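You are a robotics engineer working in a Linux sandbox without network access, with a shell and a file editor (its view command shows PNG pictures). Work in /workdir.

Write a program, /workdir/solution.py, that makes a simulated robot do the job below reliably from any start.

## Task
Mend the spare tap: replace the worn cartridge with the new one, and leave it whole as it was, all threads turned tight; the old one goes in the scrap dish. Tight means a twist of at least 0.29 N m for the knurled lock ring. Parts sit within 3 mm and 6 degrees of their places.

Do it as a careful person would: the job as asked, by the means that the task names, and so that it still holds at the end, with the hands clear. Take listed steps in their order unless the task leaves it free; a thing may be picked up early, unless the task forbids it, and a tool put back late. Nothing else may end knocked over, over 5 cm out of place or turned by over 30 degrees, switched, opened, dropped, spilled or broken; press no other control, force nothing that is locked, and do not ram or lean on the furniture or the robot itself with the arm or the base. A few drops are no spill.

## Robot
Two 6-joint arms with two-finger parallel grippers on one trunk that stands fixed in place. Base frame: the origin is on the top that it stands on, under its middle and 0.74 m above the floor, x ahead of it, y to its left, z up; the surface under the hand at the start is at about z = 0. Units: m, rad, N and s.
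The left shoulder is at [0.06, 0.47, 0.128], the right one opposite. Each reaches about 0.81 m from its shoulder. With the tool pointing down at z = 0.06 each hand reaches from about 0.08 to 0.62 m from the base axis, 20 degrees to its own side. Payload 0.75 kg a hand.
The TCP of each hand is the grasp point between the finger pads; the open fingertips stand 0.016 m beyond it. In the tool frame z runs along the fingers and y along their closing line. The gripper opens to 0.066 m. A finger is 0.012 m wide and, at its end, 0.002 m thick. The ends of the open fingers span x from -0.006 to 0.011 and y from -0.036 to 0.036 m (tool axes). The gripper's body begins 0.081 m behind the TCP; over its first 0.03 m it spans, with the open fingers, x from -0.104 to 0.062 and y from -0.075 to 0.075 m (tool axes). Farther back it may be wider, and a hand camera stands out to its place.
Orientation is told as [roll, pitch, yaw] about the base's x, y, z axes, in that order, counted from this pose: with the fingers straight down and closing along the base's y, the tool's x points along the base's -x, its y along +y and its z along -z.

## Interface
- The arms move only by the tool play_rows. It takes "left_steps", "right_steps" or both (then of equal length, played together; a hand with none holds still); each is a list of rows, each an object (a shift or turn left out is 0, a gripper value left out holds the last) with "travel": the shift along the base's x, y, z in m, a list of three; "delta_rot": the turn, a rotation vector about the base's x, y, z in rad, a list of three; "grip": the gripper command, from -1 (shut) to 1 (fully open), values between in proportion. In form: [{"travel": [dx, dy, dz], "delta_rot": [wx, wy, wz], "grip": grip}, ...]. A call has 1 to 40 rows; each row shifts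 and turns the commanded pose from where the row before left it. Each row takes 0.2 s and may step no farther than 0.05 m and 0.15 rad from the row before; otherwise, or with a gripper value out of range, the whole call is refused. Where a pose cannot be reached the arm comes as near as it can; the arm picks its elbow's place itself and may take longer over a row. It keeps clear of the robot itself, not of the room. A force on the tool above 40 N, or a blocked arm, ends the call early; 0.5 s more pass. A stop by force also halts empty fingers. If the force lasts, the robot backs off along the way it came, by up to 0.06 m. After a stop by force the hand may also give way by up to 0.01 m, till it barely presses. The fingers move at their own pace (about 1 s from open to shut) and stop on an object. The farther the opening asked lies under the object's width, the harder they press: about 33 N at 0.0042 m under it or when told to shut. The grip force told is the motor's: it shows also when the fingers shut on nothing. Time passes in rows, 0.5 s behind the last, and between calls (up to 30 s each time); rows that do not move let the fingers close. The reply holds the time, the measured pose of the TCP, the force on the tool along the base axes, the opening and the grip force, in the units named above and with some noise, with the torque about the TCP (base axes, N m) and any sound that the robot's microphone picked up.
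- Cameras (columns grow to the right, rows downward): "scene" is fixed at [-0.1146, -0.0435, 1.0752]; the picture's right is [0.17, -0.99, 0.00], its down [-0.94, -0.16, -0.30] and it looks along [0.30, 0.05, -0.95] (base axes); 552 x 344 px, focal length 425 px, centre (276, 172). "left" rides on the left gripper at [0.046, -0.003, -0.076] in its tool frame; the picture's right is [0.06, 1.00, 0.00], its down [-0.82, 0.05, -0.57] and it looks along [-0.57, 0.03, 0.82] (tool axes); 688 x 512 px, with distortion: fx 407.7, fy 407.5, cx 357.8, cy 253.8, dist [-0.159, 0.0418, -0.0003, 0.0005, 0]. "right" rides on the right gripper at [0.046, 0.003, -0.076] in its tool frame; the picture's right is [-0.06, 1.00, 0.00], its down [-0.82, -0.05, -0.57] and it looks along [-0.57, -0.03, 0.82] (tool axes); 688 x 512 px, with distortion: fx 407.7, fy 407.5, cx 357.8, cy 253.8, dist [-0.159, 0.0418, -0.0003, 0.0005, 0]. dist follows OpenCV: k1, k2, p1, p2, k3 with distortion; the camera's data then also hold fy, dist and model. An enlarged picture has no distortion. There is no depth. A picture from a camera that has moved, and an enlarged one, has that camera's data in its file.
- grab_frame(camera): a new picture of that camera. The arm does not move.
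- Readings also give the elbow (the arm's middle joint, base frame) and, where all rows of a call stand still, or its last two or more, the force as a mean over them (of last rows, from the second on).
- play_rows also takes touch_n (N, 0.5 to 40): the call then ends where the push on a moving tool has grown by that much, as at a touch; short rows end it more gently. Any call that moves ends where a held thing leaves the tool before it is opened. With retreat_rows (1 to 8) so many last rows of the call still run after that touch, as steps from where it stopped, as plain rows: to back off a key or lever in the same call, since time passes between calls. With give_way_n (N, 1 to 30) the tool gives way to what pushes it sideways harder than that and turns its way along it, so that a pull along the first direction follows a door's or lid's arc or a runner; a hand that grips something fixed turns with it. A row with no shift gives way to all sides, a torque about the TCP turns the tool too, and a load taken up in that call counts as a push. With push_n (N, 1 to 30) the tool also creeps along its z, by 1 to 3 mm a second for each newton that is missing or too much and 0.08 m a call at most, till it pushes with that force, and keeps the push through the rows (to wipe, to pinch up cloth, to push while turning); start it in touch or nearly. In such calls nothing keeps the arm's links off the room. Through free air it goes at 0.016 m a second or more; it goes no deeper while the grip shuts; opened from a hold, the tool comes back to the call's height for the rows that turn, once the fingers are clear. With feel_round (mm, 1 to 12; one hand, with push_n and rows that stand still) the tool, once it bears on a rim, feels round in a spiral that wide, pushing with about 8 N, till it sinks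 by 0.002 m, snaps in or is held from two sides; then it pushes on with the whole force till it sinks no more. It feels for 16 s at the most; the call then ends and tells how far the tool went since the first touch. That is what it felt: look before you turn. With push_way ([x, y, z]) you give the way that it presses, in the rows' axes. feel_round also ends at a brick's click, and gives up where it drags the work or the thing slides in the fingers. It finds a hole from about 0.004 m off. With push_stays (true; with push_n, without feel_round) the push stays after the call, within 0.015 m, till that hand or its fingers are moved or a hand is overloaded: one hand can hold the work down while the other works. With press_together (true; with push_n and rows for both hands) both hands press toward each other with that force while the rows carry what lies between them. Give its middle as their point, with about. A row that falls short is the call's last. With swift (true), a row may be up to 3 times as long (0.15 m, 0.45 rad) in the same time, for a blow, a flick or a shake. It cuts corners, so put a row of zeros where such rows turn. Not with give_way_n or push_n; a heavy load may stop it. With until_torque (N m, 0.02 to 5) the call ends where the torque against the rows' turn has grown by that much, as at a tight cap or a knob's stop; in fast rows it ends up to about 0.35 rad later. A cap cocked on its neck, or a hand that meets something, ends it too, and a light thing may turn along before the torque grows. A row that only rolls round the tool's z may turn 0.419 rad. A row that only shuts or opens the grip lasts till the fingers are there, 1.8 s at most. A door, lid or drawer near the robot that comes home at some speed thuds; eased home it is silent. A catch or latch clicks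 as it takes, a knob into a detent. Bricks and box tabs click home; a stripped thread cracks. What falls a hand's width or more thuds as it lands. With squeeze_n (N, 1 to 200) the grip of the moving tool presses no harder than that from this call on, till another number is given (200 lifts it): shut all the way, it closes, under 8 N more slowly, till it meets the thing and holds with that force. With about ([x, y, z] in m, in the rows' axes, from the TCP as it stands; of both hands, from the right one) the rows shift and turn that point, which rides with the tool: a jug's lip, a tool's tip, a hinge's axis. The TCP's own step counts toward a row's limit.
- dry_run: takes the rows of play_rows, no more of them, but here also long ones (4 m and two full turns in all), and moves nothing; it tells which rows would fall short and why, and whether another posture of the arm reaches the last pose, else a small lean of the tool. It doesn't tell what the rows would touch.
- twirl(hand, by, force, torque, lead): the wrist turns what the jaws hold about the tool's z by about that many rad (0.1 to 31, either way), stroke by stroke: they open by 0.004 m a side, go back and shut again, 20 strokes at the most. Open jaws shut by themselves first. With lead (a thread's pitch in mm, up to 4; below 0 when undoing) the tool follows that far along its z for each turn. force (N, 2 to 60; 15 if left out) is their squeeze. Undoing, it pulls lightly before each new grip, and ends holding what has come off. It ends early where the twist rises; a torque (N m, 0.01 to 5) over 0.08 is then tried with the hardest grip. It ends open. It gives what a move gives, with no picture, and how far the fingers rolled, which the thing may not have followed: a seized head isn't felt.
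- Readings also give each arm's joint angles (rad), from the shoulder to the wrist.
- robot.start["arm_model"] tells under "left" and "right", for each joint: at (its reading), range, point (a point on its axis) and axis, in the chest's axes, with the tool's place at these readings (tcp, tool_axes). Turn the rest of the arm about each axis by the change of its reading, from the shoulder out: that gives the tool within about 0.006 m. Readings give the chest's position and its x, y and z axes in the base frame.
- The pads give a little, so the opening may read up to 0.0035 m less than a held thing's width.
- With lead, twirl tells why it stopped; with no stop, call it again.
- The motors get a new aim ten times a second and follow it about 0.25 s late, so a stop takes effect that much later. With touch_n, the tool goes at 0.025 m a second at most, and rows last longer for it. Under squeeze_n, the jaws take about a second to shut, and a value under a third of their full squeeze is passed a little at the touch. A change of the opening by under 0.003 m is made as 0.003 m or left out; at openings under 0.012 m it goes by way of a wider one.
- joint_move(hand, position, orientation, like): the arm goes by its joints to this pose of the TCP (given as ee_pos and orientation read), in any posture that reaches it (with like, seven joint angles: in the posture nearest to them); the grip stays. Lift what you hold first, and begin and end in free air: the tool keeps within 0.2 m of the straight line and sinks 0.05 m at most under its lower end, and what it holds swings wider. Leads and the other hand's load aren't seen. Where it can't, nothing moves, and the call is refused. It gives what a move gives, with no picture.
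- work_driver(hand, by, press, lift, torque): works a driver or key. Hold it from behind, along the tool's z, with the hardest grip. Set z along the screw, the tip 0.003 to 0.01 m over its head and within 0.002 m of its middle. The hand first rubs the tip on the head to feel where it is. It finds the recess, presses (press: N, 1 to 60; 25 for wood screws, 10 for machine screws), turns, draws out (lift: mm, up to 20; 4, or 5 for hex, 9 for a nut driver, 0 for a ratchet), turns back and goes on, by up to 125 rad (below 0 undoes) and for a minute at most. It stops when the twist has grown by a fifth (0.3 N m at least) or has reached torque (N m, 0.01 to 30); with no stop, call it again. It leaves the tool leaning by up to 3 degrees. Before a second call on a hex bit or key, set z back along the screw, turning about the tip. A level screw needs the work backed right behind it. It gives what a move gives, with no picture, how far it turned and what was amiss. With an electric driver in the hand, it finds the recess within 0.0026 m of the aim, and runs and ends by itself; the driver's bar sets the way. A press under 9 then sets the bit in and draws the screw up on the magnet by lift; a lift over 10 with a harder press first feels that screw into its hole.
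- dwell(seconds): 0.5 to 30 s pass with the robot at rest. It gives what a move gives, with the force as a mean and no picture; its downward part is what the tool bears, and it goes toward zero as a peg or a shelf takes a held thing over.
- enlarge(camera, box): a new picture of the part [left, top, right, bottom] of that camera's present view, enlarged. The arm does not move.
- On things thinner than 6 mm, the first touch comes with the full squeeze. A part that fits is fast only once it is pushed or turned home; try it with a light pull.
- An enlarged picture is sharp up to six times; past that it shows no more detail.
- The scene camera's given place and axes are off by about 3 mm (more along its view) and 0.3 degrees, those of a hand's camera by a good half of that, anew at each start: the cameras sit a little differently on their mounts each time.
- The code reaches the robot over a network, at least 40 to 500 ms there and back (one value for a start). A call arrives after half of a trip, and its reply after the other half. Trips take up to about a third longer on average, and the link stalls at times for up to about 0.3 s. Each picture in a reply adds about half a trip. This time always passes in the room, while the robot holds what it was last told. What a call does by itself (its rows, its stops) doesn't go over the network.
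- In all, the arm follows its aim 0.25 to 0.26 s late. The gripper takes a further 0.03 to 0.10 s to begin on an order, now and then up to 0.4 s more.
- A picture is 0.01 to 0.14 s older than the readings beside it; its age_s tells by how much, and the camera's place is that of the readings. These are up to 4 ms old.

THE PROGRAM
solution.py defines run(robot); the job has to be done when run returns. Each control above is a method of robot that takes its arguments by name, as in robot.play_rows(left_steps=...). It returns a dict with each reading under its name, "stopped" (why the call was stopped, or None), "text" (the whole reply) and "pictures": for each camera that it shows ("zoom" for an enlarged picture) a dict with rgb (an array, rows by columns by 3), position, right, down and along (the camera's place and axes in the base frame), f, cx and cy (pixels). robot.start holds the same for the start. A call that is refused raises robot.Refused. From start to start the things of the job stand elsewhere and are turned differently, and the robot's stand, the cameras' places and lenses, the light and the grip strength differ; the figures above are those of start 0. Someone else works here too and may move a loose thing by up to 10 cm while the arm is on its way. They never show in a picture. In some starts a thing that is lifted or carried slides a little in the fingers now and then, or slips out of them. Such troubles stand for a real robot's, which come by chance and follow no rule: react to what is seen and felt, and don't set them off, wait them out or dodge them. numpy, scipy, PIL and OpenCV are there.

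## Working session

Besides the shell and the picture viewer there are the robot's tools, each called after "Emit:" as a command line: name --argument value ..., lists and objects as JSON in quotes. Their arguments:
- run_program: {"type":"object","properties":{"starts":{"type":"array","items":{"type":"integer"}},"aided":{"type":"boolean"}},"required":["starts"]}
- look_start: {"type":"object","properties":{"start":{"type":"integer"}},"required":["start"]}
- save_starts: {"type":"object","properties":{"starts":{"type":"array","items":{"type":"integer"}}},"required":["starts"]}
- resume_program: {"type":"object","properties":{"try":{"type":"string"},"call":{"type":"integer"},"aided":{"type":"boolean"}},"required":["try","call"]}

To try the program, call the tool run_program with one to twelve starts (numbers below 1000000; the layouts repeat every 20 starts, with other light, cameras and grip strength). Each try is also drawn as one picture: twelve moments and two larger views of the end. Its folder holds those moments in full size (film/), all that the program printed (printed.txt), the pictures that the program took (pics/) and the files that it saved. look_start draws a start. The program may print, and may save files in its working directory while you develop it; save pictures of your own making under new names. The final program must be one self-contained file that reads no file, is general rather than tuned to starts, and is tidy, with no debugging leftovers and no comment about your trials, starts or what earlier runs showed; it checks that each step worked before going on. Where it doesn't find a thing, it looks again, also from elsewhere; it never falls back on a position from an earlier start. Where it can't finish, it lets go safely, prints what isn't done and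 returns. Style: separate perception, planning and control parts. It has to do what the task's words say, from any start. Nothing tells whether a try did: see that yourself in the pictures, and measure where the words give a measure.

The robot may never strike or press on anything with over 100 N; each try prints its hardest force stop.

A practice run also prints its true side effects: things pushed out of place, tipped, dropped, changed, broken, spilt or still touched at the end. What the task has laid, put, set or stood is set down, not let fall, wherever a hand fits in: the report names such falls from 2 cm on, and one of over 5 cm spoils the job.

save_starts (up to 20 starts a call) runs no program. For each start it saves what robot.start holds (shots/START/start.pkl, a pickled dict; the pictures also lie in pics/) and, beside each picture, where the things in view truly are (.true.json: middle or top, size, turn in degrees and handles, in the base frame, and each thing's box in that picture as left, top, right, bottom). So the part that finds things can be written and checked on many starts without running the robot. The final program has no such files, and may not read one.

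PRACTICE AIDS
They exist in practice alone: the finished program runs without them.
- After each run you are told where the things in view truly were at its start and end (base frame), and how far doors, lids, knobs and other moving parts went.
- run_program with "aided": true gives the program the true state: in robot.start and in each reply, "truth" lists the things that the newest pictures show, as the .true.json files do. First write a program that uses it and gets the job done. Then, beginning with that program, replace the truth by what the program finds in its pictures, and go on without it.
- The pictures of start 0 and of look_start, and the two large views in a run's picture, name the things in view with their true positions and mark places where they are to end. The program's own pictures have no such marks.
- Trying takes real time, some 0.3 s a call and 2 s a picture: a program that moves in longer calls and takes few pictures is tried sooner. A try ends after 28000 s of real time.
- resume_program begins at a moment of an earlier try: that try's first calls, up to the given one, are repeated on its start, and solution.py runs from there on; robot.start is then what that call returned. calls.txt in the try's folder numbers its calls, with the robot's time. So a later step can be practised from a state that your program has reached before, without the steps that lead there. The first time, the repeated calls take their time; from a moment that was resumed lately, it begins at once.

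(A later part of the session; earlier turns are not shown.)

```bash
cd /workdir; sed -n 1,330p src/50_job.py
```

```text
class Worker:
    """Finds, takes, carries and fits parts, and keeps track of where they are."""

    def __init__(self, link, left, right):
        self.link, self.left, self.right = link, left, right
        self.places = {part: upright(part.seat * UP) for part in (*RESTS, WORN)}
        self.stand, self.picture = ORIGIN, None
        self.seats = {}      # each part's place in the stand's frame, as it was seen before it came off
        self.fast = set()    # the parts that were snapped home or turned tight
        self.mishaps = []    # the tool's poses at which something went wrong

    def other(self, hand):
        return self.right if hand is self.left else self.left

    def planner(self):
        fixtures = [(TAP_SHAPE, self.stand), (WALL_SHAPE, self.stand), *((PEG_SHAPE, upright(peg)) for peg in PEGS)]
        return Planner(fixtures, self.places, self.mishaps)

    # ---- looking

    def things(self, but=None):
        """The shapes and poses of what may hide something."""
        held = [(hand.grip.part, hand.pose @ hand.grip.hold) for hand in (self.left, self.right) if hand.grip]
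        known = [(part.shape, pose) for part, pose in [*self.places.items(), *held] if part is not but]
        return [(TAP_SHAPE, self.stand)] + known

    def note(self, part, pose):
        self.places[part] = upright(pose.p, pose.yaw * bool(part.shape.period)) if stands(pose) else pose

    def look(self, hand):
        """A hand's picture; what sits on the tap follows the stand to where that is seen."""
        self.picture = hand.look(self.things())
        shift, self.stand = hand.calibration.stand @ self.stand.inverse(), hand.calibration.stand
        for part, place in self.places.items():
            if on_tap(place):
                self.note(part, shift @ place)
        return self.picture

    def watch(self, hand, but=None):
        """A hand's picture, in which it also looks whether the loose things around have been moved."""
        picture = self.look(hand)
        for part, place in self.places.items():
            near = np.linalg.norm((place.p - hand.pose.p)[:2]) < 2 * Planner.NUDGE
            if near and hand.fitted and not on_tap(hand.pose) and not on_tap(place) and part is not but:
                others = self.things(but=part)
                if find_near(picture, part.shape, place, others).share < 0.5:
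                    moved = find_standing(picture, part.shape, place.p, Planner.NUDGE, others)
                    if moved.merit(0.8) > 0.65:
                        self.note(part, moved.pose)
        return picture

    def spot(self, part, picture):
        """Looks for a part where it should be, and else for it standing anywhere; tells whether it was found."""
        others, sighting = self.things(but=part), Sighting()
        if part in self.places:
            sighting = find_near(picture, part.shape, self.places.pop(part), others)
        if sighting.share < 0.6:
            elsewhere = find_standing(picture, part.shape, picture.pose.apply(150 * MM * UP), 200 * MM, others)
            if elsewhere.merit(0.7) >= max(0.6, sighting.share + 0.08):
                sighting = elsewhere
            elif sighting.share < 0.42:
                return False
        self.note(part, sighting.pose)
        return True

    def search(self, hand, part):
        """Looks for a lost part from one place after another, till the pictures agree on where and how it lies."""
        pictures, poses, sighting = [], [], Sighting()
        nearest_first = sorted(lookouts(hand), key=lambda pose: np.linalg.norm(pose.p - hand.pose.p))
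        for looker, pose in [*((hand, pose) for pose in nearest_first),
                             *((self.other(hand), pose) for pose in lookouts(self.other(hand)))]:
            if looker.can_be_at(pose) and sighting.merit(1.7) < 0.62:
                self.travel(looker, pose, opening=None if looker.grip else FULL_OPENING)
                picture = self.look(looker)
                if looker.fitted:
                    pictures.append(picture)
                    sighting = find_fallen(pictures, part.shape, poses, self.stand.apply(part.seat * UP), self.things())
        if sighting.merit(1.7) < 0.5:
            raise Failure(f"the {part} is not to be found")
        self.note(part, sighting.pose)

    def hand_for(self, part):
        """The hand that holds a part or can take it."""
        usual = self.right if part in (WORN, NEW) else self.left
        hands = usual, self.other(usual)
        if not any(hand.grip for hand in hands):
            if part not in self.places:
                self.search(usual, part)
            hands = (hand for hand in hands if self.planner().best_grip(hand, part, self.places[part]))
            return next(hands, usual)
        return next(hand for hand in hands if hand.grip)

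    def approach(self, hand, part):
        """Brings the open hand over a part and looks at it; gives the grip to take it with, if there is one."""
        def hover_for(grip):
            place = self.places[part]
            return self.planner().way_out(grip.tool_for(place) if grip else tool_pose(place.p, hand.facing))[-1]

        def distance(pose):
            return np.linalg.norm(hand.pose.twist_to(pose) * [1, 1, 0.2, 0.03, 0.03, 0.03])

        for _ in range(6):
            grip = self.planner().best_grip(hand, part, self.places[part])
            hover, opening = hover_for(grip), (grip or part).opening
            if max(distance(hover), abs(hand.arm.opening - opening)) > 5 * MM:
                self.travel(hand, hover, opening=opening)
            if not self.spot(part, self.watch(hand, but=part)):
                raise Setback(f"the {part} is not where it should be")
            planner = self.planner()
            allowed = not grip or planner.allows(hand, grip, self.places[part], planner.relief(but=part))
            if allowed and distance(hover_for(grip)) < 6 * MM:
                return grip
        raise Setback(f"the {part} does not stay where it is seen")

    def update_hold(self, hand, picture):
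        part, hold = hand.grip.part, hand.grip.hold
        sighting = find_held(picture, part.shape, hand.pose, hold, self.things(but=part))
        if sighting.share >= 0.5:
            slide = hold.twist_to(hand.pose.inverse() @ sighting.pose)
            within_noise = np.linalg.norm(slide[:3]) < 2.5 * MM and np.linalg.norm(slide[3:5]) < 3 * DEG
            hand.grip = replace(hand.grip, hold=hold.moved(slide * (0.5 if within_noise else 1.0)))

    # ---- moving

    @staticmethod
    def check_width(hand, part):
        if abs(hand.arm.opening - (hand.grip or part).width) > 4 * MM:
            hand.grip = None
            raise Setback(f"the {part} is not in the fingers")

    def travel(self, hand, goal, **options):
        """Goes through the free air to goal, when the other hand has made way."""
        other = self.other(hand)
        if abs(other.pose.p[1]) < 260 * MM:
            other.move(*self.planner().route(other, lookouts(other)[0]))
        hand.move(*self.planner().route(hand, goal), **options)
        if hand.grip:
            self.check_width(hand, hand.grip.part)

    def rise(self, hand, start=None, **options):
        """Goes into the free air from where it is or should be: straight up with a part, else back along the fingers."""
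        planner, start = self.planner(), start or hand.pose
        hand.move(planner.above(start, hand.grip) if hand.grip else planner.way_out(start)[-1], speed=10 * MM, **options)
        hand.arm.regain_aim()

    def back_off(self, hand):
        with contextlib.suppress(Setback):
            if hand.grip:
                self.check_width(hand, hand.grip.part)
        with contextlib.suppress(Setback):
            self.rise(hand, opening=None if hand.grip else min(hand.arm.opening + 18 * MM, FULL_OPENING), free=False)

    @staticmethod
    def come_down(hand, grasp, opening):
        """Puts the open fingers round a part."""
        def left():
            return (grasp.p - hand.pose.p) @ grasp.R[:, 2]

        hand.settle(grasp.shifted(-left() * grasp.R[:, 2]), within=2 * MM)
        hand.move(grasp, speed=8 * MM, opening=opening)
        if left() > 3 * MM:
            hand.move(grasp, speed=4 * MM, free=False)
        if left() > 3 * MM:
            raise Setback("the fingers do not get round the part")
        hand.settle(grasp)

    def pull(self, hand, forces):
        """Pulls straight up, harder and harder; tells whether the hand came up."""
        start = hand.pose
        for force in forces:
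            hand.move(start.shifted(4 * MM * UP), speed=4 * MM, free=False, push=force * UP)
            if hand.pose.p[2] > start.p[2] + 2.5 * MM:
                return True
        return False

    def pick(self, hand, grip):
        part, place = grip.part, self.places[grip.part]
        grasp = grip.tool_for(place)
        self.fast.discard(part)
        if on_tap(place):
            self.seats.setdefault(part, hand.calibration.stand.inverse() @ place)
        if on_tap(place) and part is LOCK and place.p[2] < LOCK.seat + THREAD_LENGTH + 3 * MM:
            self.unscrew(hand)
            grasp = tool_pose(np.r_[place.p[:2], hand.pose.p[2]], hand.pose.yaw)
        else:
            self.come_down(hand, grasp, grip.opening)
            hand.arm.shut(part.squeeze)
        hold = hand.pose.inverse() @ self.places.pop(part)
        hand.grip = replace(grip, hold=hold.shifted((grip.hold.p - hold.p) * [0, 1, 0]))
        self.check_width(hand, part)
        if on_tap(place) and not self.pull(hand, (0, 6, 11, 16, 21)):
            self.places[part], hand.grip = place, None
            raise Setback(f"the {part} does not come off")
        self.rise(hand, grasp, free=False)
        self.check_width(hand, part)

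    def put(self, hand, wanted):
        """Sets the carried part down in the pose that wanted gives, or else where it can be taken better."""
        part = hand.grip.part
        for attempt in range(6):
            planner = self.planner()
            target = planner.placing(hand, wanted())
            release = hand.grip.tool_for(target)
            hover = planner.above(release, hand.grip)
            if attempt and np.linalg.norm(hand.pose.twist_to(hover) * [1, 1, 0.3, 0.05, 0.05, 0.05]) < 5 * MM:
                break
            self.travel(hand, hover)
            self.update_hold(hand, self.watch(hand))
        else:
            raise Setback(f"the {part} does not lie still in the fingers")
        in_tap, guided = on_tap(target), on_tap(target) or on_peg(target)
        entry = release.shifted((part.entry - target.p[2] if in_tap else 12 * MM) * UP)
        hand.settle(hover, within=2 * MM)
        hand.move(entry, speed=8 * MM)
        self.check_width(hand, part)
        hand.settle(entry, within=0.7 * MM if in_tap else 1.2 * MM)
        self.link.sounds = ""
        left = hand.lower(release.shifted(-MM * UP), mm(1.5, 3) if guided else ())
        self.check_width(hand, part)
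        if left > (7 if guided else 15) * MM:
            raise Setback(f"the {part} does not go down")
        if in_tap and part is not LOCK:
            hand.move(release.shifted(-MM * UP), free=False, push=-5 * UP)
        self.listen(part)
        self.note(part, target if stands(target) else settled(part.shape, target))
        opening, hand.grip = hand.grip.opening, None
        self.rise(hand, opening=opening)
        if not stands(self.places[part]):
            del self.places[part]

    def transfer(self, hand, part, wanted, arrived):
        """Tells whether a part is seen to have arrived; if not, it is taken toward its wanted pose."""
        if not hand.grip:
            grip = self.approach(hand, part)
            if arrived(self.places[part]):
                return True
            if not grip:
                raise Failure(f"the {part} lies where the fingers cannot get at it")
            self.pick(hand, grip)
        self.put(hand, wanted)
        return False

    # ---- fastening

    def unscrew(self, hand):
        """Undoes the lock ring stroke by stroke, and ends holding it."""
        start = tool_pose(self.places[LOCK].p + LOCK.hold * UP, STROKE_FROM)
        gap = max(self.places[LOCK].p[2] - LOCK.seat - 1.5 * MM, 0)
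        hand.move(start.raised_to(hand.pose.p[2]))
        self.come_down(hand, start, LOCK.opening)
        for _ in range(10):
            hand.arm.shut(LOCK.squeeze)
            self.check_width(hand, LOCK)
            turned = self.run_up(hand)
            self.check_width(hand, LOCK)
            gap += STROKE / (2 * np.pi) * THREAD_PITCH
            if (gap > THREAD_LENGTH or not turned) and self.pull(hand, (0, 5, 10)):
                self.places[LOCK] = upright(hand.pose.p - LOCK.hold * UP)
                return
            if not turned:
                raise Setback("the lock ring does not turn")
            hand.arm.roll(-STROKE, opening=LOCK.opening)
            hand.settle(start.raised_to(LOCK.seat + LOCK.hold + min(gap, THREAD_LENGTH)))
        raise Failure("the lock ring does not come off its thread")

    @staticmethod
    def run_up(hand):
        """One stroke up the thread, which begins slowly; tells whether the ring yielded."""
        hand.arm.roll(STROKE / 5, SLOW_ROLL)
        if hand.arm.stopped or hand.arm.twist < -SEATED:
            return False
        hand.arm.roll(STROKE * 4 / 5, until_torque=TIGHT)
        return not hand.arm.stopped

    def screw(self, hand):
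        """Turns the lock ring down its thread till it seats, and tightens it."""
        seated = tool_pose(self.places[LOCK].p, STROKE_FROM + STROKE).raised_to(LOCK.seat + LOCK.hold)
        gap = np.clip(self.places[LOCK].p[2] - LOCK.seat, 0, THREAD_LENGTH)
        hand.move(seated.raised_to(hand.pose.p[2]))
        self.come_down(hand, seated.shifted(gap * UP), LOCK.opening)
        for _ in range(8):
            hand.arm.shut(LOCK.squeeze)
            self.check_width(hand, LOCK)
            if self.run_down(hand):
                self.tighten(hand)
                break
            gap = max(gap - STROKE / (2 * np.pi) * THREAD_PITCH, 0)
            hand.arm.roll(STROKE, opening=LOCK.opening)
            hand.settle(seated.shifted(gap * UP))
        self.places[LOCK] = upright(seated.p + (gap - LOCK.hold) * UP)
        self.rise(hand, opening=LOCK.opening)

    @staticmethod
    def run_down(hand):
        """One stroke down the thread, in pieces; tells whether it met the seat."""
        for piece, share in enumerate((0.04, 0.24, 0.24, 0.24, 0.24)):
            hand.arm.roll(-STROKE * share, SLOW_ROLL, **{"until_torque": SEATED} if piece else {})
            if hand.arm.stopped or hand.arm.twist > SEATED:
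                return True
        return False

    def tighten(self, hand):
        """Turns on by small steps; the fingers may slide over the knurl before they bite."""
        twists = []
        for _ in range(24):
            hand.arm.roll(-1.5 * DEG)
            twists.append(hand.arm.twist)
            if twists[-1] >= TIGHT + 0.08 or (len(twists) >= 4 and max(twists[-3:]) < FREE):
                break
        if max(twists[-12:]) >= TIGHT and twists[-1] >= FREE:
            self.fast.add(LOCK)

    def snap(self, hand, part):
        """Presses on a part's top with the fingertips till it is heard to snap home."""
        place = self.places[part]
        top = part.seat + SNAPS[part][1] + FINGER_REACH
        touch = tool_pose(np.r_[place.p[:2], top], hand.pose.yaw)
        hand.move(touch.shifted(6 * MM * UP), speed=8 * MM, opening=SNAPS[part][0])
        hand.settle(touch.shifted(6 * MM * UP))
        for force in (16, 21, 26):
            hand.move(touch, speed=4 * MM, free=False, push=-force * UP)
            if self.listen(part):
                break
        hand.move(touch.shifted(6 * MM * UP), speed=4 * MM, free=False)
        self.rise(hand)

    def listen(self, part):
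        """Notes and tells whether a part has snapped home since the sounds were cleared."""
        if "snap" in self.link.sounds:
            self.fast.add(part)
```

```bash
cd /workdir; sed -n 330,440p src/50_job.py; cat src/90_run.py; cat src/40_arm.py src/41_hand.py
```

```text
            self.fast.add(part)
        return part in self.fast


class Job(Worker):
    """The steps of the repair. Each tells whether it is seen to be done, and else works toward that."""

    def get_ready(self, hand, *parts):
        """Calibrates a hand from the end of the board inward, and finds parts on the way."""
        for pose in lookouts(hand)[:2]:
            self.travel(hand, pose)
            picture = self.look(hand)
            for part in parts:
                if part not in self.places:
                    self.spot(part, picture)
        for part in parts:
            if part not in self.places:
                self.search(hand, part)
        return hand.fitted

    def take_off(self, part):
        hand = self.hand_for(part)
        rest = upright(RESTS[part] if hand is self.left else SPARE_SPOTS[0] * [1, -1, 1])
        return self.transfer(hand, part, lambda: rest, lambda place: stands(place) and abs(place.p[1]) > 135 * MM)

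    def scrap(self, part):
        def in_dish():
            if DISH in self.places and np.linalg.norm((hand.pose.p - self.places[DISH].p)[:2]) < 35 * MM:
                self.spot(DISH, self.picture)
            if DISH not in self.places:
                self.search(hand, DISH)
            place = self.places[DISH].p
            return upright(np.r_[place[:2], ground_under(place) + DISH_FLOOR])

        def arrived(place):
            return np.linalg.norm((place.apply(part.shape.middle) - in_dish().p)[:2]) < 28 * MM

        hand = self.hand_for(part)
        return self.transfer(hand, part, in_dish, arrived)

    def fit(self, part):
        def seat(above):
            seen = self.seats[WORN if part is NEW else part]
            return hand.calibration.stand @ upright(np.r_[seen.p[:2], part.seat + above], seen.yaw)

        hand = self.hand_for(part)
        loose = THREAD_LENGTH if part is LOCK and part not in self.fast else 0.0
        if not self.transfer(hand, part, lambda: seat(loose), lambda place: is_at(part, place, seat(0), loose)):
            return False
        if part in self.fast or part not in (LOCK, *SNAPS):
            return True
        if part is LOCK:
            self.screw(hand)
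        else:
            self.snap(hand, part)
        return False

    def withdraw(self):
        """Sets down what a hand may still hold, and takes both hands away."""
        for hand in sorted((self.left, self.right), key=lambda hand: not hand.grip):
            if hand.grip:
                self.put(hand, lambda: upright(SPARE_SPOTS[0] * [1, hand.sign, 1]))
            self.travel(hand, lookouts(hand)[0], opening=FULL_OPENING)
        return True

    def steps(self):
        """What is to be done, each with its method and that method's arguments."""
        return [("find the new cartridge and the dish", self.get_ready, self.right, NEW, DISH),
                ("find the tap", self.get_ready, self.left),
                *((f"take off the {part}", self.take_off, part) for part in RESTS),
                ("put the worn cartridge in the scrap dish", self.scrap, WORN),
                ("fit the new cartridge", self.fit, NEW),
                *((f"put back the {part}", self.fit, part) for part in reversed(RESTS)),
                ("take the hands away", self.withdraw)]

    def do(self, step, *arguments):
        self.mishaps = []
        for _ in range(12):
            try:
                if step(*arguments):
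                    return
            except Setback as setback:
                print(f"Trying again: {setback}.")
                hand = self.left if self.link.side == "left" else self.right
                self.mishaps.append(hand.pose)
                self.back_off(hand)
        raise Failure("it went wrong again and again")


def find_hands(link):
    """Finds the bench with the scene camera, if need be with the arms out of its way."""
    arms = Arm(link, "left"), Arm(link, "right")
    bench = find_bench(Picture(link.state["pictures"]["scene"]))
    for x, y in ((0.3, 0.4), (0.2, 0.3)):
        if bench is None:
            for arm, sign in zip(arms, (1, -1)):
                arm.jump(tool_pose((x, sign * y, 0.3), -sign * np.pi / 2))
        for camera in ("scene", "right", "left"):
            bench = bench or find_bench(link.picture(camera))
    if bench is None:
        raise Failure("the tap's board is not to be seen")
    hands = [Hand(arm, bench) for arm in arms]
    for hand in hands:
        ready = bench @ lookouts(hand)[0].raised_to(0.24)
        hand.arm.jump(tool_pose(ready.p, ready.yaw))
    return hands




def run(robot):
    link, job = Link(robot), None
    left_to_do = ["find the tap"]
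    try:
        job = Job(link, *find_hands(link))
        left_to_do = [name for name, *_ in job.steps()]
        for _, *step in job.steps():
            job.do(*step)
            left_to_do.pop(0)
        print("The tap is mended and the worn cartridge is in the scrap dish.")
    except (Failure, robot.Refused) as reason:
        print(f"Stopped, because {reason}. Not done: {'; '.join(left_to_do)}.")
# =============================================================================
# Control
# =============================================================================

JOINTS = [0, 1, 3, 4, 5, 6]
STIFFNESS = np.array([150.0, 300.0, 300.0, 40.0, 70.0, 20.0])    # N m / rad
SWING_LIMIT = 1.338    # past this angle of the first joint the arm meets the robot's body


class Chain:
    """An arm's kinematics as the robot reckons them."""

    def __init__(self, start, side):
        model = start["arm_model"][side]
        chest = Pose(np.array(start["chest position"]), np.array(start["chest axes"], float).T)
        self.at = np.array(model["at"])[JOINTS]
        self.limits = np.array(model["range"])[JOINTS]
        self.points = chest.apply(np.array(model["point"])[JOINTS])
        self.axes = unit(np.array(model["axis"])[JOINTS] @ chest.R.T)
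        u, _, vt = np.linalg.svd(np.array(model["tool_axes"]).T)
        self.tool = chest @ Pose(np.array(model["tcp"]), u @ vt)

    def forward(self, q):
        """The tool's pose and its Jacobian."""
        link, points, axes = Pose(np.zeros(3), np.eye(3)), [], []
        for point, axis, angle in zip(self.points, self.axes, q - self.at):
            points.append(link.apply(point))
            axes.append(link.R @ axis)
            rotation = turn(axis * angle)
            link = link @ Pose(point - rotation @ point, rotation)
        pose = link @ self.tool
        return pose, np.hstack([np.cross(axes, pose.p - np.array(points)), axes]).T


def levers(q):
    """How far the upper arm and the forearm each reach out level."""
    return 0.3 * np.sin(q[1]) + 0.06 * np.cos(q[1]), 0.3 * np.sin(q[1] + q[2])


def is_easy(q):
    """Whether the elbow keeps off the room's wall, and the wrist is not so straight that it would whirl."""
    return -levers(q)[0] * abs(np.sin(q[0])) < 85 * MM and q[4] > 12 * DEG


class Link:
    """The calls to the robot, its latest readings and the sounds that it has heard."""

    def __init__(self, robot):
        self.robot = robot
        self.state = dict(robot.start)
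        self.sounds = ""
        self.side = None    # of the arm that moved last

    def call(self, name, **arguments):
        try:
            reply = getattr(self.robot, name)(**arguments)
        except self.robot.Refused as refusal:
            raise Setback(f"the robot refuses: {refusal}") from refusal
        self.state.update(reply)
        self.sounds += f" {reply.get('heard') or ''}"
        return reply

    def picture(self, camera):
        return Picture(self.call("grab_frame", camera=camera)["pictures"][camera])


class Arm:
    """Moves one arm along paths of joint readings, making up for sag and friction joint by joint."""

    def __init__(self, link, side):
        self.link, self.side = link, side
        self.chain = Chain(link.state, side)
        self.aim = self.pose
        self.bias = np.zeros(6)
        self.stopped = self.adrift = False

    def reading(self, name):
        return self.link.state[f"{self.side}_{name}"]

    @property
    def pose(self):
        axes = Rotation.from_euler("xyz", self.reading("orientation")).as_matrix() @ FINGERS_DOWN
        return Pose(np.array(self.reading("ee_pos")), axes)

    @property
    def q(self):
        """The joint angles, sharpened by the finer reading of the tool's place."""
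        q = np.array(self.reading("joint angles"))[JOINTS]
        pose, jacobian = self.chain.forward(q)
        weights = np.array([5.0, 5.0, 5.0, 1.0, 1.0, 1.0])
        system = np.vstack([jacobian * weights[:, None], np.eye(6)])
        return q + np.linalg.lstsq(system, np.r_[pose.twist_to(self.pose) * weights, np.zeros(6)], rcond=None)[0]

    @property
    def opening(self):
        return self.reading("gripper_width")

    @property
    def twist(self):
        """The torque on the tool about the upright, counter-clockwise from above."""
        return self.reading("ft_torque")[2]

    def lead(self, q, way):
        """How far the aim must lie beyond q for joints that move in the given ways (-1 to 1)."""
        upper, fore = levers(q)
        sag = np.array([0, -0.062 * upper - 0.045 * fore, -0.028 * fore, 0, 0, 0])
        friction = np.array([0.002, 0.005 + 0.03 * (upper + fore), 0.0075, 0.003, 0.0043, 0.002])
        return sag + friction * way + self.bias

    def rows_through(self, aims):
        """The rows that send the motors through the given joint aims."""
        rows = []
        for q in aims:
            pose = self.chain.forward(np.r_[min(q[0], SWING_LIMIT), q[1:]])[0]
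            twist = self.aim.twist_to(pose)
            stride = 0.049 if q[0] < SWING_LIMIT - 0.007 else 0.013
            parts = int(max(np.linalg.norm(twist[:3]) / stride, np.linalg.norm(twist[3:]) / 0.149)) + 1
            rows += parts * [{"travel": list(twist[:3] / parts), "delta_rot": list(twist[3:] / parts)}]
            self.aim = pose
        return rows

    def grip_rows(self, opening):
        """The rows that take all strain off the arm and then work the fingers."""
        if opening is None or abs(opening - self.opening) < 2 * MM:
            return []
        q = self.q
        return self.rows_through([q + self.lead(q, 0)]) + [{"grip": 2 * opening / FULL_OPENING - 1}]

    def play(self, rows, **options):
        self.link.side = self.side
        for first in range(0, len(rows), 40):
            reply = self.link.call("play_rows", **{f"{self.side}_steps": rows[first:first + 40]}, **options)
            self.stopped = bool(reply["stopped"]) or "out of reach" in reply["text"]
            if self.stopped:
                self.aim, self.adrift = self.chain.forward(self.q + self.lead(self.q, 0))[0], True
                break

    def jump(self, pose):
        """Goes by the joints through free air to a pose of the robot's frame."""
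        angles = Rotation.from_matrix(pose.R @ FINGERS_DOWN).as_euler("xyz")
        self.link.call("joint_move", hand=self.side, position=list(pose.p), orientation=list(angles),
                       like=self.reading("joint angles"))
        self.aim, self.adrift = pose, False

    def regain_aim(self):
        """After a stop the commanded pose is known only roughly; in free air this sets it anew."""
        if self.adrift:
            q = self.q + self.lead(self.q, 0)
            with contextlib.suppress(Setback):
                self.jump(self.chain.forward(np.r_[min(q[0], SWING_LIMIT), q[1:]])[0])

    def shut(self, squeeze):
        self.play(self.grip_rows(0.0), squeeze_n=squeeze)

    def follow(self, path, opening=None, free=True, push=None, **options):
        """Sets the opening and goes along a path. In free air it learns its bias; push is a force to end with."""
        previous, way, aims = self.q, np.zeros(6), []
        for q in path:
            change = q - previous
            way = np.clip(way * (way * change > 0) + change / 0.002, -1, 1)
            if not aims:
                aims.append(previous + self.lead(previous, way))
            aims.append(q + self.lead(q, way))
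            previous = q
        if push is None:
            aims += [aims[-1], previous + self.lead(previous, 0)]
        else:
            torques = self.chain.forward(previous)[1][:3].T @ push
            pressing = previous + self.lead(previous, np.clip(torques / 0.5, -1, 1)) + torques / STIFFNESS
            aims += list(np.linspace(aims[-1], pressing, int(np.linalg.norm(push) / 4) + 2)[1:]) + [pressing]
        self.play(self.grip_rows(opening) + self.rows_through(aims), **options)
        if free and not self.adrift:
            miss = previous - self.q
            self.bias += np.where(abs(miss) > 0.008, 0.8, 0.4) * miss * abs(way)

    def roll(self, angle, step=0.4, opening=None, **options):
        """Sets the opening and turns the wrist alone, counter-clockwise from above."""
        rows = self.grip_rows(opening)
        count, axis = int(abs(angle) / step) + 1, -self.aim.R[:, 2]
        self.aim = self.aim.moved(np.r_[np.zeros(3), axis * angle])
        self.play(rows + count * [{"delta_rot": list(axis * angle / count)}], **options)


def eased(length, speed, last):
    """The shares of a way at which rows end, so that they shrink from speed to last."""
    shares, done = [], 0.0
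    while done < length or not shares:
        done = min(length, done + min(speed, max(0.55 * (length - done), last)))
        shares.append(done / length if length else 1.0)
    return shares


class Hand:
    """An arm with its camera, worked in true poses of the bench frame."""

    def __init__(self, arm, bench):
        self.arm = arm
        self.calibration = Calibration(arm.chain, bench)
        self.sign = 1 if arm.side == "left" else -1
        self.facing = -self.sign * np.pi / 2    # the yaw at which its camera looks at the tap
        self.mount = None
        self.fitted = False
        self.grip = None    # on the part that it carries

    @property
    def pose(self):
        return self.calibration.true_pose(self.arm.q)

    def unwound(self, pose):
        """A pose's yaw, counted from the middle of the wrist's range."""
        return wrap(pose.yaw + self.sign * 65 * DEG)

    def between(self, start, goal, share):
        turning = self.unwound(goal) - self.unwound(start)
        return start.moved(start.twist_to(goal.turned(-turning)) * share).turned(turning * share)

    def path(self, goals, speed):
        """Joint readings along straight lines through the goals, slowing at each; None if out of reach."""
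        start, q, path = self.pose, self.arm.q, []
        for goal in goals:
            turning = self.unwound(goal) - self.unwound(start)
            turning = abs(turning) + np.linalg.norm(start.twist_to(goal.turned(-turning))[3:])
            length = max(np.linalg.norm(goal.p - start.p), turning * max(speed / 0.14, 0.08))
            for share in eased(length, speed, 1.2 * MM if goal is goals[-1] else 8 * MM):
                q = self.calibration.joints_for(self.between(start, goal, share), q)
                if q is None:
                    return None
                path.append(q)
            start = goal
        return path

    def can_be_at(self, pose):
        """Whether a pose is within reach at all; a quick check."""
        q = self.arm.q
        for share in (0.5, 1.0):
            q = None if q is None else self.calibration.joints_for(self.between(self.pose, pose, share), q)
        return q is not None and is_easy(q)

    def reaches(self, *goals):
        """Whether the way through the goals can be gone in easy postures."""
        path = self.path(goals, 0.1)
        return path is not None and all(map(is_easy, path[len(path) // 8:]))

    def move(self, *goals, speed=35 * MM, **options):
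        """Goes through the goals at speed, which is the way of one row."""
        path = self.path(goals, speed)
        if path is None:
            raise Setback(f"the {self.arm.side} arm cannot reach a pose")
        self.arm.follow(path, **options)
        if self.arm.stopped:
            raise Setback(f"the {self.arm.side} hand was stopped on its way")

    def settle(self, goal, within=1.2 * MM):
        """Goes to goal through free air and corrects till the tool is there."""
        for _ in range(3):
            error = self.pose.twist_to(goal)
            if np.linalg.norm(error[:3] * [1, 1, 0.6]) < within and np.linalg.norm(error[3:]) < 1.5 * DEG:
                return
            self.move(goal, speed=10 * MM)

    def lower(self, goal, wriggles):
        """Goes straight down to goal in short steps, wriggling past what catches; gives the way that is left."""
        give = (self.arm.chain.forward(self.arm.q)[1][2] ** 2 / STIFFNESS).sum()
        step, wriggles = np.clip(12 * give, 5 * MM, 10 * MM), list(wriggles)
        while True:
            height = self.pose.p[2]
            aim = goal.raised_to(max(goal.p[2], height - step))
            self.move(aim, speed=4 * MM, free=False)
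            left, stalled = self.pose.p[2] - goal.p[2], self.pose.p[2] > height - 1.5 * MM
            if (aim.p[2] <= goal.p[2] and left < 3 * MM) or (stalled and not wriggles):
                return left
            if stalled:
                aim, size = goal.raised_to(self.pose.p[2] - 3 * MM), wriggles.pop(0)
                round_it = [aim.shifted(shift).turned(shift[0] / (30 * MM)) for shift in Edges.circle(size, 0, 8).points]
                self.move(*round_it, aim, free=False)

    def look(self, things):
        """Takes a picture, brings the calibration up to date, and gives the picture at its true pose."""
        picture = self.arm.link.picture(self.arm.side)
        mount = self.arm.pose.inverse() @ picture.pose
        if self.mount is None and self.arm.opening > FULL_OPENING - 2 * MM:
            self.mount = fit_mount(picture.at(mount), self.arm.opening)
        mount = self.mount or mount
        picture.mask = finger_mask(picture.at(mount), self.arm.opening)
        self.fitted = -self.pose.R[2] @ GAZE > STEEP - 0.05 and self.calibration.update(picture, self.arm.q, mount, things)
        return picture.at(self.pose @ mount)
```

```bash
cd /workdir; cat src/22_shape.py src/23_parts.py src/30_calib.py
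```

```text
class Solid:
    """A cylinder or a cut-off cone between two points, with one radius or two; all are given in mm."""

    def __init__(self, start, end, *radii):
        self.ends, self.radii = mm(start, end), mm(radii[0], radii[-1])
        self.length = np.linalg.norm(self.ends[1] - self.ends[0])
        self.axis = unit(self.ends[1] - self.ends[0])

    def split(self, vectors):
        """The vectors' lengths along the axis, and their parts across it."""
        along = vectors @ self.axis
        return along, vectors - np.multiply.outer(along, self.axis)

    def hides(self, points, eye, margin):
        (height, out), (rise, way) = self.split(points - self.ends[0]), self.split(eye - points + 1e-9)
        enter, leave = np.sort((np.array([[-margin], [self.length + margin]]) - height) / rise, axis=0).clip(0, 1)
        closest = np.clip(-(out * way).sum(1) / (way * way).sum(1), enter, leave)
        return (leave > enter) & (np.linalg.norm(out + closest[:, None] * way, axis=1) < self.radii.min() + margin)

    def flanks(self, eye):
        """The two lines along which its side turns away from eye."""
        height, out = self.split(eye - self.ends[0])
        cosine = (self.radii[0] + (self.radii[1] - self.radii[0]) * height / self.length) / np.linalg.norm(out)
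        normals = [turn(side * np.arccos(cosine) * self.axis) @ unit(out) for side in (1, -1) if abs(cosine) < 1]
        return [Edges.line(*self.ends + np.outer(self.radii, n), n, int(self.length * 400) + 1) for n in normals]

    def points(self, step):
        """Points that fill it, about step apart."""
        def shares(length):
            return np.linspace(0, 1, int(length / step) + 2)

        across = unit(np.cross(self.axis, (1.0, 0.01, 0.0)))
        spokes = [turn(2 * np.pi * share * self.axis) @ across for share in shares(2 * np.pi * self.radii.max())]
        disc = np.multiply.outer(shares(self.radii.max()), spokes).reshape(-1, 3)
        return np.vstack([self.ends[0] + share * self.length * self.axis + np.interp(share, (0, 1), self.radii) * disc
                          for share in shares(self.length)])


class Shape:
    """A thing's look in its own frame: z is its axis, the origin lies at its foot.

    Its solids hide what lies behind them. rims are circles (radius, height) and lines
    pairs of points that show as edges; low_rims show only from the side or from below.
    dots are coloured spots, paint is a colour with points that have it, and lugs are
    more such points that tell the part from itself turned crosswise. period is the turn
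    after which it looks the same, 0 for a round part. rests are the ways in which it lies
    still: its direction that then points down, and the lean from which it settles so.
    """

    def __init__(self, solids=(), rims=(), lines=(), low_rims=(), dots=None, paint=None, lugs=None, period=0.0,
                 rests=(((0, 0, -1), 0),)):
        self.solids, self.dots, self.paint, self.lugs, self.period = solids, dots or {}, paint, lugs, period
        self.downs, self.leeways = unit(np.array([down for down, _ in rests])), np.radians([lean for _, lean in rests])
        rims, self.low_rims = ([Edges.circle(radius, height, int(radius * 2400) + 12) for radius, height in circles]
                               for circles in (rims, low_rims))
        lines = [Edges.line(a, b, np.cross(b - a, (0.1, 0.2, 1)), int(np.linalg.norm(b - a) * 400) + 2) for a, b in lines]
        self.edges = Edges.join(rims + lines) if rims or lines else None
        self.points = np.vstack([solid.points(3 * MM) for solid in solids] + [line.points for line in lines])
        self.corners = self.points[ConvexHull(self.points, qhull_options="Qt").vertices]
        self.middle = (self.points.min(0) + self.points.max(0)) * UP / 2

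    def hides(self, points, pose, eye, margin=-0.3 * MM):
        """Which points lie in or behind the solids, grown by margin, when the shape is at pose."""
        back, blocked = pose.inverse(), np.zeros(len(points), bool)
        for solid in self.solids:
            blocked |= solid.hides(back.apply(points), back.apply(eye), margin)
        return blocked

    def edges_from(self, pose, eye):
        """The edges that face eye when the shape is at pose."""
        eye = pose.inverse().apply(eye)
        if unit(eye)[2] > 0.55:
            return self.edges[~self.hides(self.edges.points, ORIGIN, eye)]
        flanks = Edges.join([self.edges[:0]] + [flank for solid in self.solids for flank in solid.flanks(eye)])
        edges = Edges.join([flanks[~self.hides(2 * flanks.points - eye, ORIGIN, eye)], *self.low_rims, self.edges])
        edges = edges[~self.hides(edges.points, ORIGIN, eye)]
        sights = edges.points - eye
        sights *= np.linalg.norm(eye) / np.linalg.norm(sights, axis=1, keepdims=True)
        return edges[~np.tril(cdist(sights, sights) < 1.3 * MM, -1).any(1)]

    def dots_from(self, picture, pose, others):
        """The dots, if they show."""
        top = pose.apply([2 * self.middle])
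        if self.dots and unit(picture.pose.p - top) @ pose.R[:, 2] > 0.25 and picture.shows(picture.project(top)):
            return {} if covered(top, picture.pose.p, others) else self.dots
        return {}

    def seen(self, picture, pose, others):
        """The edges that show when the part is at pose among other (shape, pose) pairs."""
        edges = self.edges_from(pose, picture.pose.p)
        points = pose.apply(edges.points)
        return edges[picture.shows(picture.project(points)) & ~covered(points, picture.pose.p, others)]

    def has_colour(self, picture, places, axes):
        """The share of the paint's points that have its colour, for each of many places."""
        if self.paint is None:
            return np.ones(len(places))
        colour, points = self.paint
        pixels = picture.project(points @ axes.T + places[:, None])
        shown = picture.shows(pixels)
        return ((sample(picture.colour(colour), pixels) > 1) & shown).sum(1) / np.maximum(shown.sum(1), 1)

    def lugs_shown(self, picture, pose):
        """How many more of the lugs' points in sight have the paint's colour than not."""
        points = pose.apply(self.lugs)
        pixels = picture.project(points)
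        in_sight = picture.shows(pixels) & ~self.hides(points, pose, picture.pose.p, 0.0)
        return np.sign(sample(picture.colour(self.paint[0]), pixels) - 1) @ in_sight

    def nearest_rest(self, downs):
        """For each of its directions that might point down, the nearest rest and the angle to that."""
        if self.period < 2 * np.pi:
            downs = np.stack([np.hypot(downs[:, 0], downs[:, 1]), 0 * downs[:, 1], downs[:, 2]], 1)
        angles = np.arccos(np.clip(downs @ self.downs.T, -1, 1))
        return angles.argmin(1), angles.min(1)

    def on_ground(self, axes):
        """Its pose with these axes when it touches the level 0 with its middle over the origin."""
        return Pose(np.r_[-(axes @ self.middle)[:2], -(self.corners @ axes[2]).min()], axes)


def covered(points, eye, things, margin=-0.3 * MM):
    """Which points lie in or behind any of the things (shape, pose)."""
    return np.any([shape.hides(points, pose, eye, margin) for shape, pose in things] + [points[:, 0] > np.inf], axis=0)


@dataclass
class Sighting:
    """Where a part was seen, how much of what should show of it was found, and how many full views that makes."""
    pose: Pose = None
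    share: float = 0.0
    views: float = 0.0

    def merit(self, views):
        return self.share * min(self.views / views, 1.0)


DOT_WEIGHT = 6


def match_shape(picture, shape, pose, others, reach):
    """A shape's points that are found in a picture, their pixels and normals, and how many should have been."""
    edges = shape.seen(picture, pose, others)
    found, pixels, normals = edges.placed(pose).match(picture, picture.rgb, reach, 10)
    points, expected = edges.points[found], len(edges)
    for colour, spot in shape.dots_from(picture, pose, others).items():
        misses = np.linalg.norm(picture.dots(colour) - picture.project(pose.apply(spot)), axis=1)
        expected += 2 * DOT_WEIGHT
        if len(misses) and misses.min() < 2 * reach:
            points = np.vstack([points] + 2 * DOT_WEIGHT * [spot])
            pixels = np.vstack([pixels] + 2 * DOT_WEIGHT * [picture.dots(colour)[misses.argmin()]])
            normals = np.vstack([normals] + DOT_WEIGHT * [np.eye(2)])
    return points, pixels, normals, expected


def refine_shape(pictures, shape, pose, freedoms, others, reaches=(10, 6, 3, 2, 2)):
    """Moves a shape by its freedoms (twists, each one standard deviation long) till it fits the pictures."""
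    x = np.zeros(len(freedoms))
    for reach in reaches:
        matches = [match_shape(picture, shape, pose.moved(x @ freedoms), others, reach) for picture in pictures]
        expected = sum(match[-1] for match in matches)
        if expected < 15:
            return Sighting(pose)

        def residual(step):
            place = pose.moved(step @ freedoms)
            return np.concatenate([((picture.project(place.apply(points)) - pixels) * normals).sum(1)
                                   for picture, (points, pixels, normals, _) in zip(pictures, matches)])

        x, _ = robust_fit(residual, x, np.eye(len(x)), reach / 3)
    place = pose.moved(x @ freedoms)
    coloured = max(shape.has_colour(picture, place.p[None], place.R)[0] for picture in pictures) > 0.3
    views = sum(match[-1] / len(shape.edges_from(place, picture.pose.p)) for picture, match in zip(pictures, matches))
    return Sighting(place, coloured * (abs(residual(x)) < 1.0).sum() / expected, views)


def score_places(picture, shape, places, axes, blur):
    """How well the shape's edges follow those of the picture, for each of many nearby places."""
    middle = Pose(places.mean(0), axes)
    edges = shape.edges_from(middle, picture.pose.p)[::2]
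    pixels = picture.project(edges.points @ axes.T + places[:, None])
    edges = edges.placed(middle)
    x, y = picture.normals(edges.points, edges.tangents, edges.outward)[1].T
    grain, shown = sample(picture.grain(blur), pixels), picture.shows(pixels)
    scores = ((grain[..., 0] * (x * x - y * y) + grain[..., 1] * 2 * x * y) * shown).sum(1)
    scores /= np.maximum(shown.sum(1), 0.75 * len(edges))
    for colour, spot in shape.dots_from(picture, middle, []).items():
        misses = np.linalg.norm(picture.project(axes @ spot + places)[:, None] - picture.dots(colour), axis=2)
        scores += 0.3 * np.exp(-0.5 * (misses.min(1, initial=1e3) / (3 * blur)) ** 2)
    return scores


def likely_poses(picture, shape, guesses, step, count):
    """The poses that suit a picture best, from guesses: pairs of axes and of places about step apart."""
    ranked = []
    for axes, places in guesses:
        places = places[picture.shows(picture.project(places), -60, masked=False)]
        places = places[shape.has_colour(picture, places, axes) > 0.25]
        if len(places):
            blur = 0.5 * step * picture.focal[0] / np.linalg.norm(places.mean(0) - picture.pose.p)
            scores = score_places(picture, shape, places, axes, int(np.clip(round(blur), 1, 8)))
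            ranked += [(scores[i], Pose(places[i], axes)) for i in np.argsort(-scores)[:max(4 * 5 // len(guesses), 1)][:4]]
    return [pose for _, pose in sorted(ranked, key=lambda entry: -entry[0])[:count]]


def best_fit(pictures, shape, poses, freedoms, others, views=0.5):
    """The best sighting that any of the poses leads to, where so many full views of the part are asked for."""
    fits = [refine_shape(pictures, shape, pose, freedoms, others) for pose in poses]
    best = max(fits, key=lambda fit: fit.merit(views), default=Sighting())
    if shape.lugs is not None and best.share:
        crosswise = best.pose @ upright((0, 0, 0), np.pi / 2)
        if sum(shape.lugs_shown(picture, crosswise) - shape.lugs_shown(picture, best.pose) for picture in pictures) > 0:
            return refine_shape(pictures, shape, crosswise, freedoms, others, (6, 3, 2, 2))
    return best


def lattice(reach, step):
    """Level shifts on a square grid."""
    ticks = np.arange(-round(reach / step), round(reach / step) + 1) * step
    return np.stack(np.meshgrid(ticks, ticks, [0.0]), -1).reshape(-1, 3)


def spins(period, step):
    """Turns about the upright, a step apart, that fill a period."""
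    return [turn(angle * UP) for angle in np.arange(0, period - 1e-6 if period else step, step)]


def lying_poses(picture, shape, down, around, reach, others):
    """Likely poses of a part that lies with its direction down on the ground, within reach of a place."""
    tiles = [around * [1, 1, 0] + tile + lattice(48 * MM, 4 * MM) for tile in lattice(reach, 100 * MM)]
    for tile in tiles:
        tile[:, 2] = ground_under(tile)
    tiles = [tile[~covered(tile + shape.middle, picture.pose.p, others) & (surroundings(tile) == 0)] for tile in tiles]
    lying = shape.on_ground(Rotation.align_vectors([-UP], [down])[0].as_matrix())
    turns = spins(shape.period if abs(down[2]) == 1 else 2 * np.pi, 12 * DEG)
    guesses = [(spin @ lying.R, tile + spin @ lying.p) for spin in turns for tile in tiles]
    return likely_poses(picture, shape, guesses, 4 * MM, 8)


def threaded_poses(picture, shape, foot):
    """Likely poses of a part that is caught on an upright pin, anywhere from foot to 45 mm above it."""
    middles = np.vstack([foot + shape.middle + rise * UP + lattice(6 * MM, 3 * MM) for rise in np.arange(0, 46, 4) * MM])
    leans = [turn(lean) for lean in lattice(24 * DEG, 12 * DEG) if np.linalg.norm(lean) < 28 * DEG]
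    guesses = [(lean @ spin, middles - lean @ shape.middle) for lean in leans for spin in spins(shape.period, 12 * DEG)]
    return likely_poses(picture, shape, guesses, 3 * MM, 8)


STANDING = np.diag([3 * MM, 3 * MM, 0.3 * MM, 0.3 * DEG, 0.3 * DEG, 5 * DEG])
LOOSE = np.diag([3 * MM, 3 * MM, 2 * MM, 4 * DEG, 4 * DEG, 5 * DEG])
HANGING = np.diag([2 * MM, 0.5 * MM, 2 * MM, 0.5 * DEG, 3 * DEG, 2 * DEG])    # in the tool's axes


def find_near(picture, shape, guess, others):
    """The sighting of a part that lies within a few millimetres of guess."""
    turns = np.arange(-10, 11, 5) * DEG if shape.period else [0.0]
    guesses = [(guess.turned(angle).R, guess.p + lattice(6 * MM, 1.5 * MM)) for angle in turns]
    return best_fit([picture], shape, likely_poses(picture, shape, guesses, 1.5 * MM, 8), STANDING, others)


def find_standing(picture, shape, around, reach, others):
    """The sighting of a part that stands on its foot within reach of a place."""
    poses = lying_poses(picture, shape, -UP, around, reach, others)
    return best_fit([picture], shape, poses, STANDING * [1, 1, 5, 1, 1, 2], others)


def find_fallen(pictures, shape, poses, seat, others):
    """The sighting of a part that may lie in any way; adds the newest picture's likely poses to poses."""
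    picture = pictures[-1]
    for down in shape.downs:
        poses += lying_poses(picture, shape, down, picture.pose.apply(150 * MM * UP), 200 * MM, others)
    poses += threaded_poses(picture, shape, seat)
    return best_fit(pictures, shape, poses, LOOSE, others, 1.7)


def find_held(picture, shape, tool, hold, others):
    """The sighting of a part that was taken at hold in the tool's frame and may have slid since."""
    freedoms = HANGING @ np.kron(np.eye(2), tool.R.T)
    best = refine_shape([picture], shape, tool @ hold, freedoms, others, (8, 5, 3, 2, 2))
    if best.share < 0.7:
        slides = lattice(12 * MM, 2 * MM)[:, [0, 2, 1]] @ tool.R.T
        swung = [tool @ Pose(np.zeros(3), turn((0, angle, 0))) @ hold for angle in np.arange(-30, 31, 5) * DEG]
        poses = likely_poses(picture, shape, [(pose.R, pose.p + slides) for pose in swung], 2 * MM, 8)
        slid = best_fit([picture], shape, poses, freedoms, others)
        if slid.share > best.share + 0.1:
            return slid
    return best


def lathe(*outline):
    """The solids of a turned body, from points (radius, height) of its outline in mm."""
    return [Solid((0, 0, low), (0, 0, high), r, s) for (r, low), (s, high) in zip(outline, outline[1:]) if high > low]


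def ring_of(radius, height):
    return Edges.circle(radius * MM, height * MM, 8).points


def square(half, height, gap=0.0):
    """The four sides of a level square, each short of the corners by gap."""
    return [mm((half, gap - half, height), (half, half - gap, height)) @ spin.T for spin in spins(2 * np.pi, np.pi / 2)]


def cartridge_shape(**colours):
    lug = mm((17.6, -3, 29), (20.4, -3, 29), (20.4, 3, 29), (17.6, 3, 29))
    lugs = [lug[i:i + 2] @ turn(side * np.pi / 2 * UP).T for i in range(3) for side in (1, -1)]
    return Shape(lathe((17.5, 0), (17.5, 34.2), (10.6, 34.2), (10.6, 54.4), (5, 54.4), (5, 74.7)),
                 mm((17.5, 34.2), (10.6, 54.4), (17.5, 0), (10.7, 35)),
                 square(5, 74.7) + [mm((x, y, 55), (x, y, 74.7)) for x in (-5, 5) for y in (-5, 5)] + lugs,
                 period=np.pi, rests=((FOOT, 12), (SIDE, 15)), **colours)


FOOT, SIDE, HEAD = (0, 0, -1), (1, 0, 0), (0, 0, 1)
HANDLE_SHAPE = Shape(lathe((22, 0), (22, 10), (20.5, 19.5), (18.3, 23.3))
                     + [Solid((-21, y, 17.5), (-88.5, y, 28.3), 4.2, 3.3) for y in (-6.3, 0, 6.3)], mm((18.3, 23.3)),
                     [mm((-22, y, 21.6), (-86, y, 31.6)) for y in (-8, 8)] + [mm((-88.2, -8, 31.6), (-88.2, 8, 31.6))],
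                     mm((21.3, 0.5)), dots={"red": mm(-6.2, 4, 24.8), "blue": mm(-6.2, -4, 24.8)}, period=2 * np.pi,
                     rests=((FOOT, 38), ((-0.13, 0.95, 0.29), 16), ((-0.13, -0.95, 0.29), 16), (HEAD, 30)))
DOME_SHAPE = Shape(lathe((29.6, 0), (29.6, 37.1), (27, 40)), mm((27, 40), (9, 40), (29.6, 37.1)),
                   low_rims=mm((29.6, 0), (26, 0)), paint=("grey", ring_of(18, 30)),
                   rests=((FOOT, 30), (SIDE, 18), (HEAD, 25)))
LOCK_SHAPE = Shape(lathe((26, 0), (26, 19.5), (24.85, 21)), mm((24.85, 21), (11.2, 21), (26, -0.3)),
                   low_rims=mm((23.8, 0)), paint=("yellow", ring_of(22, 12)), rests=((FOOT, 40), (SIDE, 8), (HEAD, 35)))
LIMIT_SHAPE = Shape(lathe((16, 0), (16, 9)), mm((15.85, 9), (11.8, 9), (16.1, 0.2)), low_rims=mm((11.8, 0)),
                    paint=("red", ring_of(13.8, 6)), rests=((FOOT, 45), (SIDE, 1)))
WASHER_SHAPE = Shape(lathe((18.5, 0), (18.5, 5)), mm((18.5, 5), (11.8, 5), (18.6, 0)), low_rims=mm((11.8, 0)),
                     paint=("grey", ring_of(15, 4)), rests=((FOOT, 45),))
WORN_SHAPE = cartridge_shape(paint=("olive", ring_of(14, 30)))
NEW_SHAPE = cartridge_shape(paint=("blue", ring_of(14, 30)),
                            lugs=mm(*itertools.product((-2, 0, 2), (-19.7, -19, 19, 19.7), [28.5])))
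DISH_SHAPE = Shape([Solid((0, 0, 0), (0, 0, 3), 40)], lines=square(47.6, 25, 10) + square(45.5, 24.4, 10),
                   paint=("yellow", ring_of(30, 4)), period=np.pi / 2)
TAP_SHAPE = Shape(lathe((31, 16), (31, 108.5), (23, 108.5), (23, 119.5))
                  + [Solid((13, -95, 66), (13, 95, 66), 22), Solid((0, 0, 38), (-38, -168, 38), 13)]
                  + [Solid((13, y, 66), (56, y, 66), 21) for y in (-75, 75)]
                  + [Solid((56, y, 66), (64, y, 66), 30) for y in (-75, 75)])
WALL_SHAPE = Shape([Solid((67.3, -109.5, 106), (67.3, 109.5, 106), 2.7)])
PEG_SHAPE = Shape([Solid((0, 0, 9), (0, 0, 28), 9), Solid((0, -18, 13), (0, 18, 13), 4.5)])
PEGS = mm((45, 215, 0), (45, 285, 0))


class Calibration:
    """Where a tool truly is in the bench frame, from its joint readings.

    A Kalman filter over joint offsets, joint flex, the bench's place, the tool's
    offset and the stand's place on the board; each picture of the bench updates it.
    """
    FLEX, BENCH, TOOL, STAND = slice(6, 9), slice(9, 15), slice(15, 18), slice(18, 21)
    SPREAD = np.r_[[0.035] * 6, [0.03] * 3, [0.008] * 3, [0.006] * 3, [0.001] * 3, 0.002, 0.002, 0.01]
    WANDER = np.r_[[0.006] * 3, [0.012] * 3]    # of the bench's place, per metre of travel
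    JITTER = np.r_[[0.0003] * 3, [0.001] * 3]
    CREEP = np.array([0.0004, 0.0004, 0.001])

    def __init__(self, chain, bench):
        self.chain, self.to_bench = chain, bench.inverse()
        self.state = np.zeros(len(self.SPREAD))
        self.covariance = np.diag(self.SPREAD ** 2)
        self.seen_from = None

    @property
    def stand(self):
        return stand_pose(self.state[self.STAND])

    def true_pose(self, q, state=None):
        state = self.state if state is None else state
        upper, fore = levers(q)
        shoulder, elbow, wrist = state[self.FLEX] * [upper + fore - 0.4, fore - 0.25, upper - 0.1]
        pose = self.to_bench @ self.chain.forward(q + state[:6] + [0, shoulder, elbow, 0, wrist, 0])[0]
        return pose.shifted(pose.R @ state[self.TOOL]).moved(state[self.BENCH])

    def joints_for(self, goal, q):
        """The joint readings near q at which the tool truly is at goal, or None.

        Where the first joint would swing too far, the tool leans a little instead.
        """
        weights = np.array([1, 1, 1, 0.005, 0.005, 0.005])
        for _ in range(40):
            error = self.true_pose(q).twist_to(goal)
            jacobian = np.kron(np.eye(2), self.to_bench.R) @ self.chain.forward(q)[1]
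            step = np.linalg.solve(jacobian.T @ jacobian + 1e-7 * np.eye(6), jacobian.T @ error)
            room = SWING_LIMIT - 0.002 - q[0]
            if step[0] > room:
                rest = weights * (error - room * jacobian[:, 0])
                step = np.r_[room, np.linalg.lstsq(weights[:, None] * jacobian[:, 1:], rest, rcond=None)[0]]
            q = q + step / max(1.0, abs(step).max() / 0.3)
            if abs(step).max() < 1e-4:
                inside = (q > self.chain.limits[:, 0] + 0.03) & (q < self.chain.limits[:, 1] - 0.03)
                return q if inside.all() and np.linalg.norm(error[3:]) < 0.2 else None
        return None

    def expect(self, q, mount, doubt):
        """The camera's expected pose, the Jacobian of a camera fit by the state, and the state's covariance."""
        camera = self.true_pose(q) @ mount
        steps = np.eye(len(self.state))
        jacobian = np.array([camera.twist_to(self.true_pose(q, self.state + 1e-5 * s) @ mount) for s in steps]).T / 1e-5
        way = 0.0 if self.seen_from is None else np.linalg.norm(camera.p - self.seen_from)
        covariance = self.covariance.copy()
        covariance[self.BENCH, self.BENCH] += np.diag((self.WANDER * min(way, 0.15)) ** 2 + (doubt * self.JITTER) ** 2)
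        covariance[self.STAND, self.STAND] += np.diag((doubt * self.CREEP) ** 2)
        return camera, np.vstack([jacobian, steps[self.STAND]]), covariance

    def update(self, picture, q, mount, things):
        """Fits the picture to the bench and learns from it; tells whether it fitted.

        A picture that does not fit is tried again on the notion that board or stand were pushed.
        """
        for doubt, least in ((1, 0.55), (20, 0.65)):
            camera, jacobian, covariance = self.expect(q, mount, doubt)
            spread = jacobian @ covariance @ jacobian.T
            fit = fit_camera(picture.at(camera), self.state[self.STAND], spread, things)
            if fit.inliers >= 25 and fit.share >= least:
                break
        else:
            return False
        gain = covariance @ jacobian.T @ np.linalg.inv(spread)
        after = np.linalg.inv(np.linalg.inv(spread) + fit.information)
        self.covariance = covariance - gain @ (spread - after) @ gain.T
        self.state = self.state + gain @ fit.change
        left = (self.true_pose(q) @ mount).twist_to(camera.moved(fit.change[:6]))
        self.state[self.BENCH] += np.linalg.solve(jacobian[:6, self.BENCH], left)
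        self.seen_from = camera.p
        return True
```

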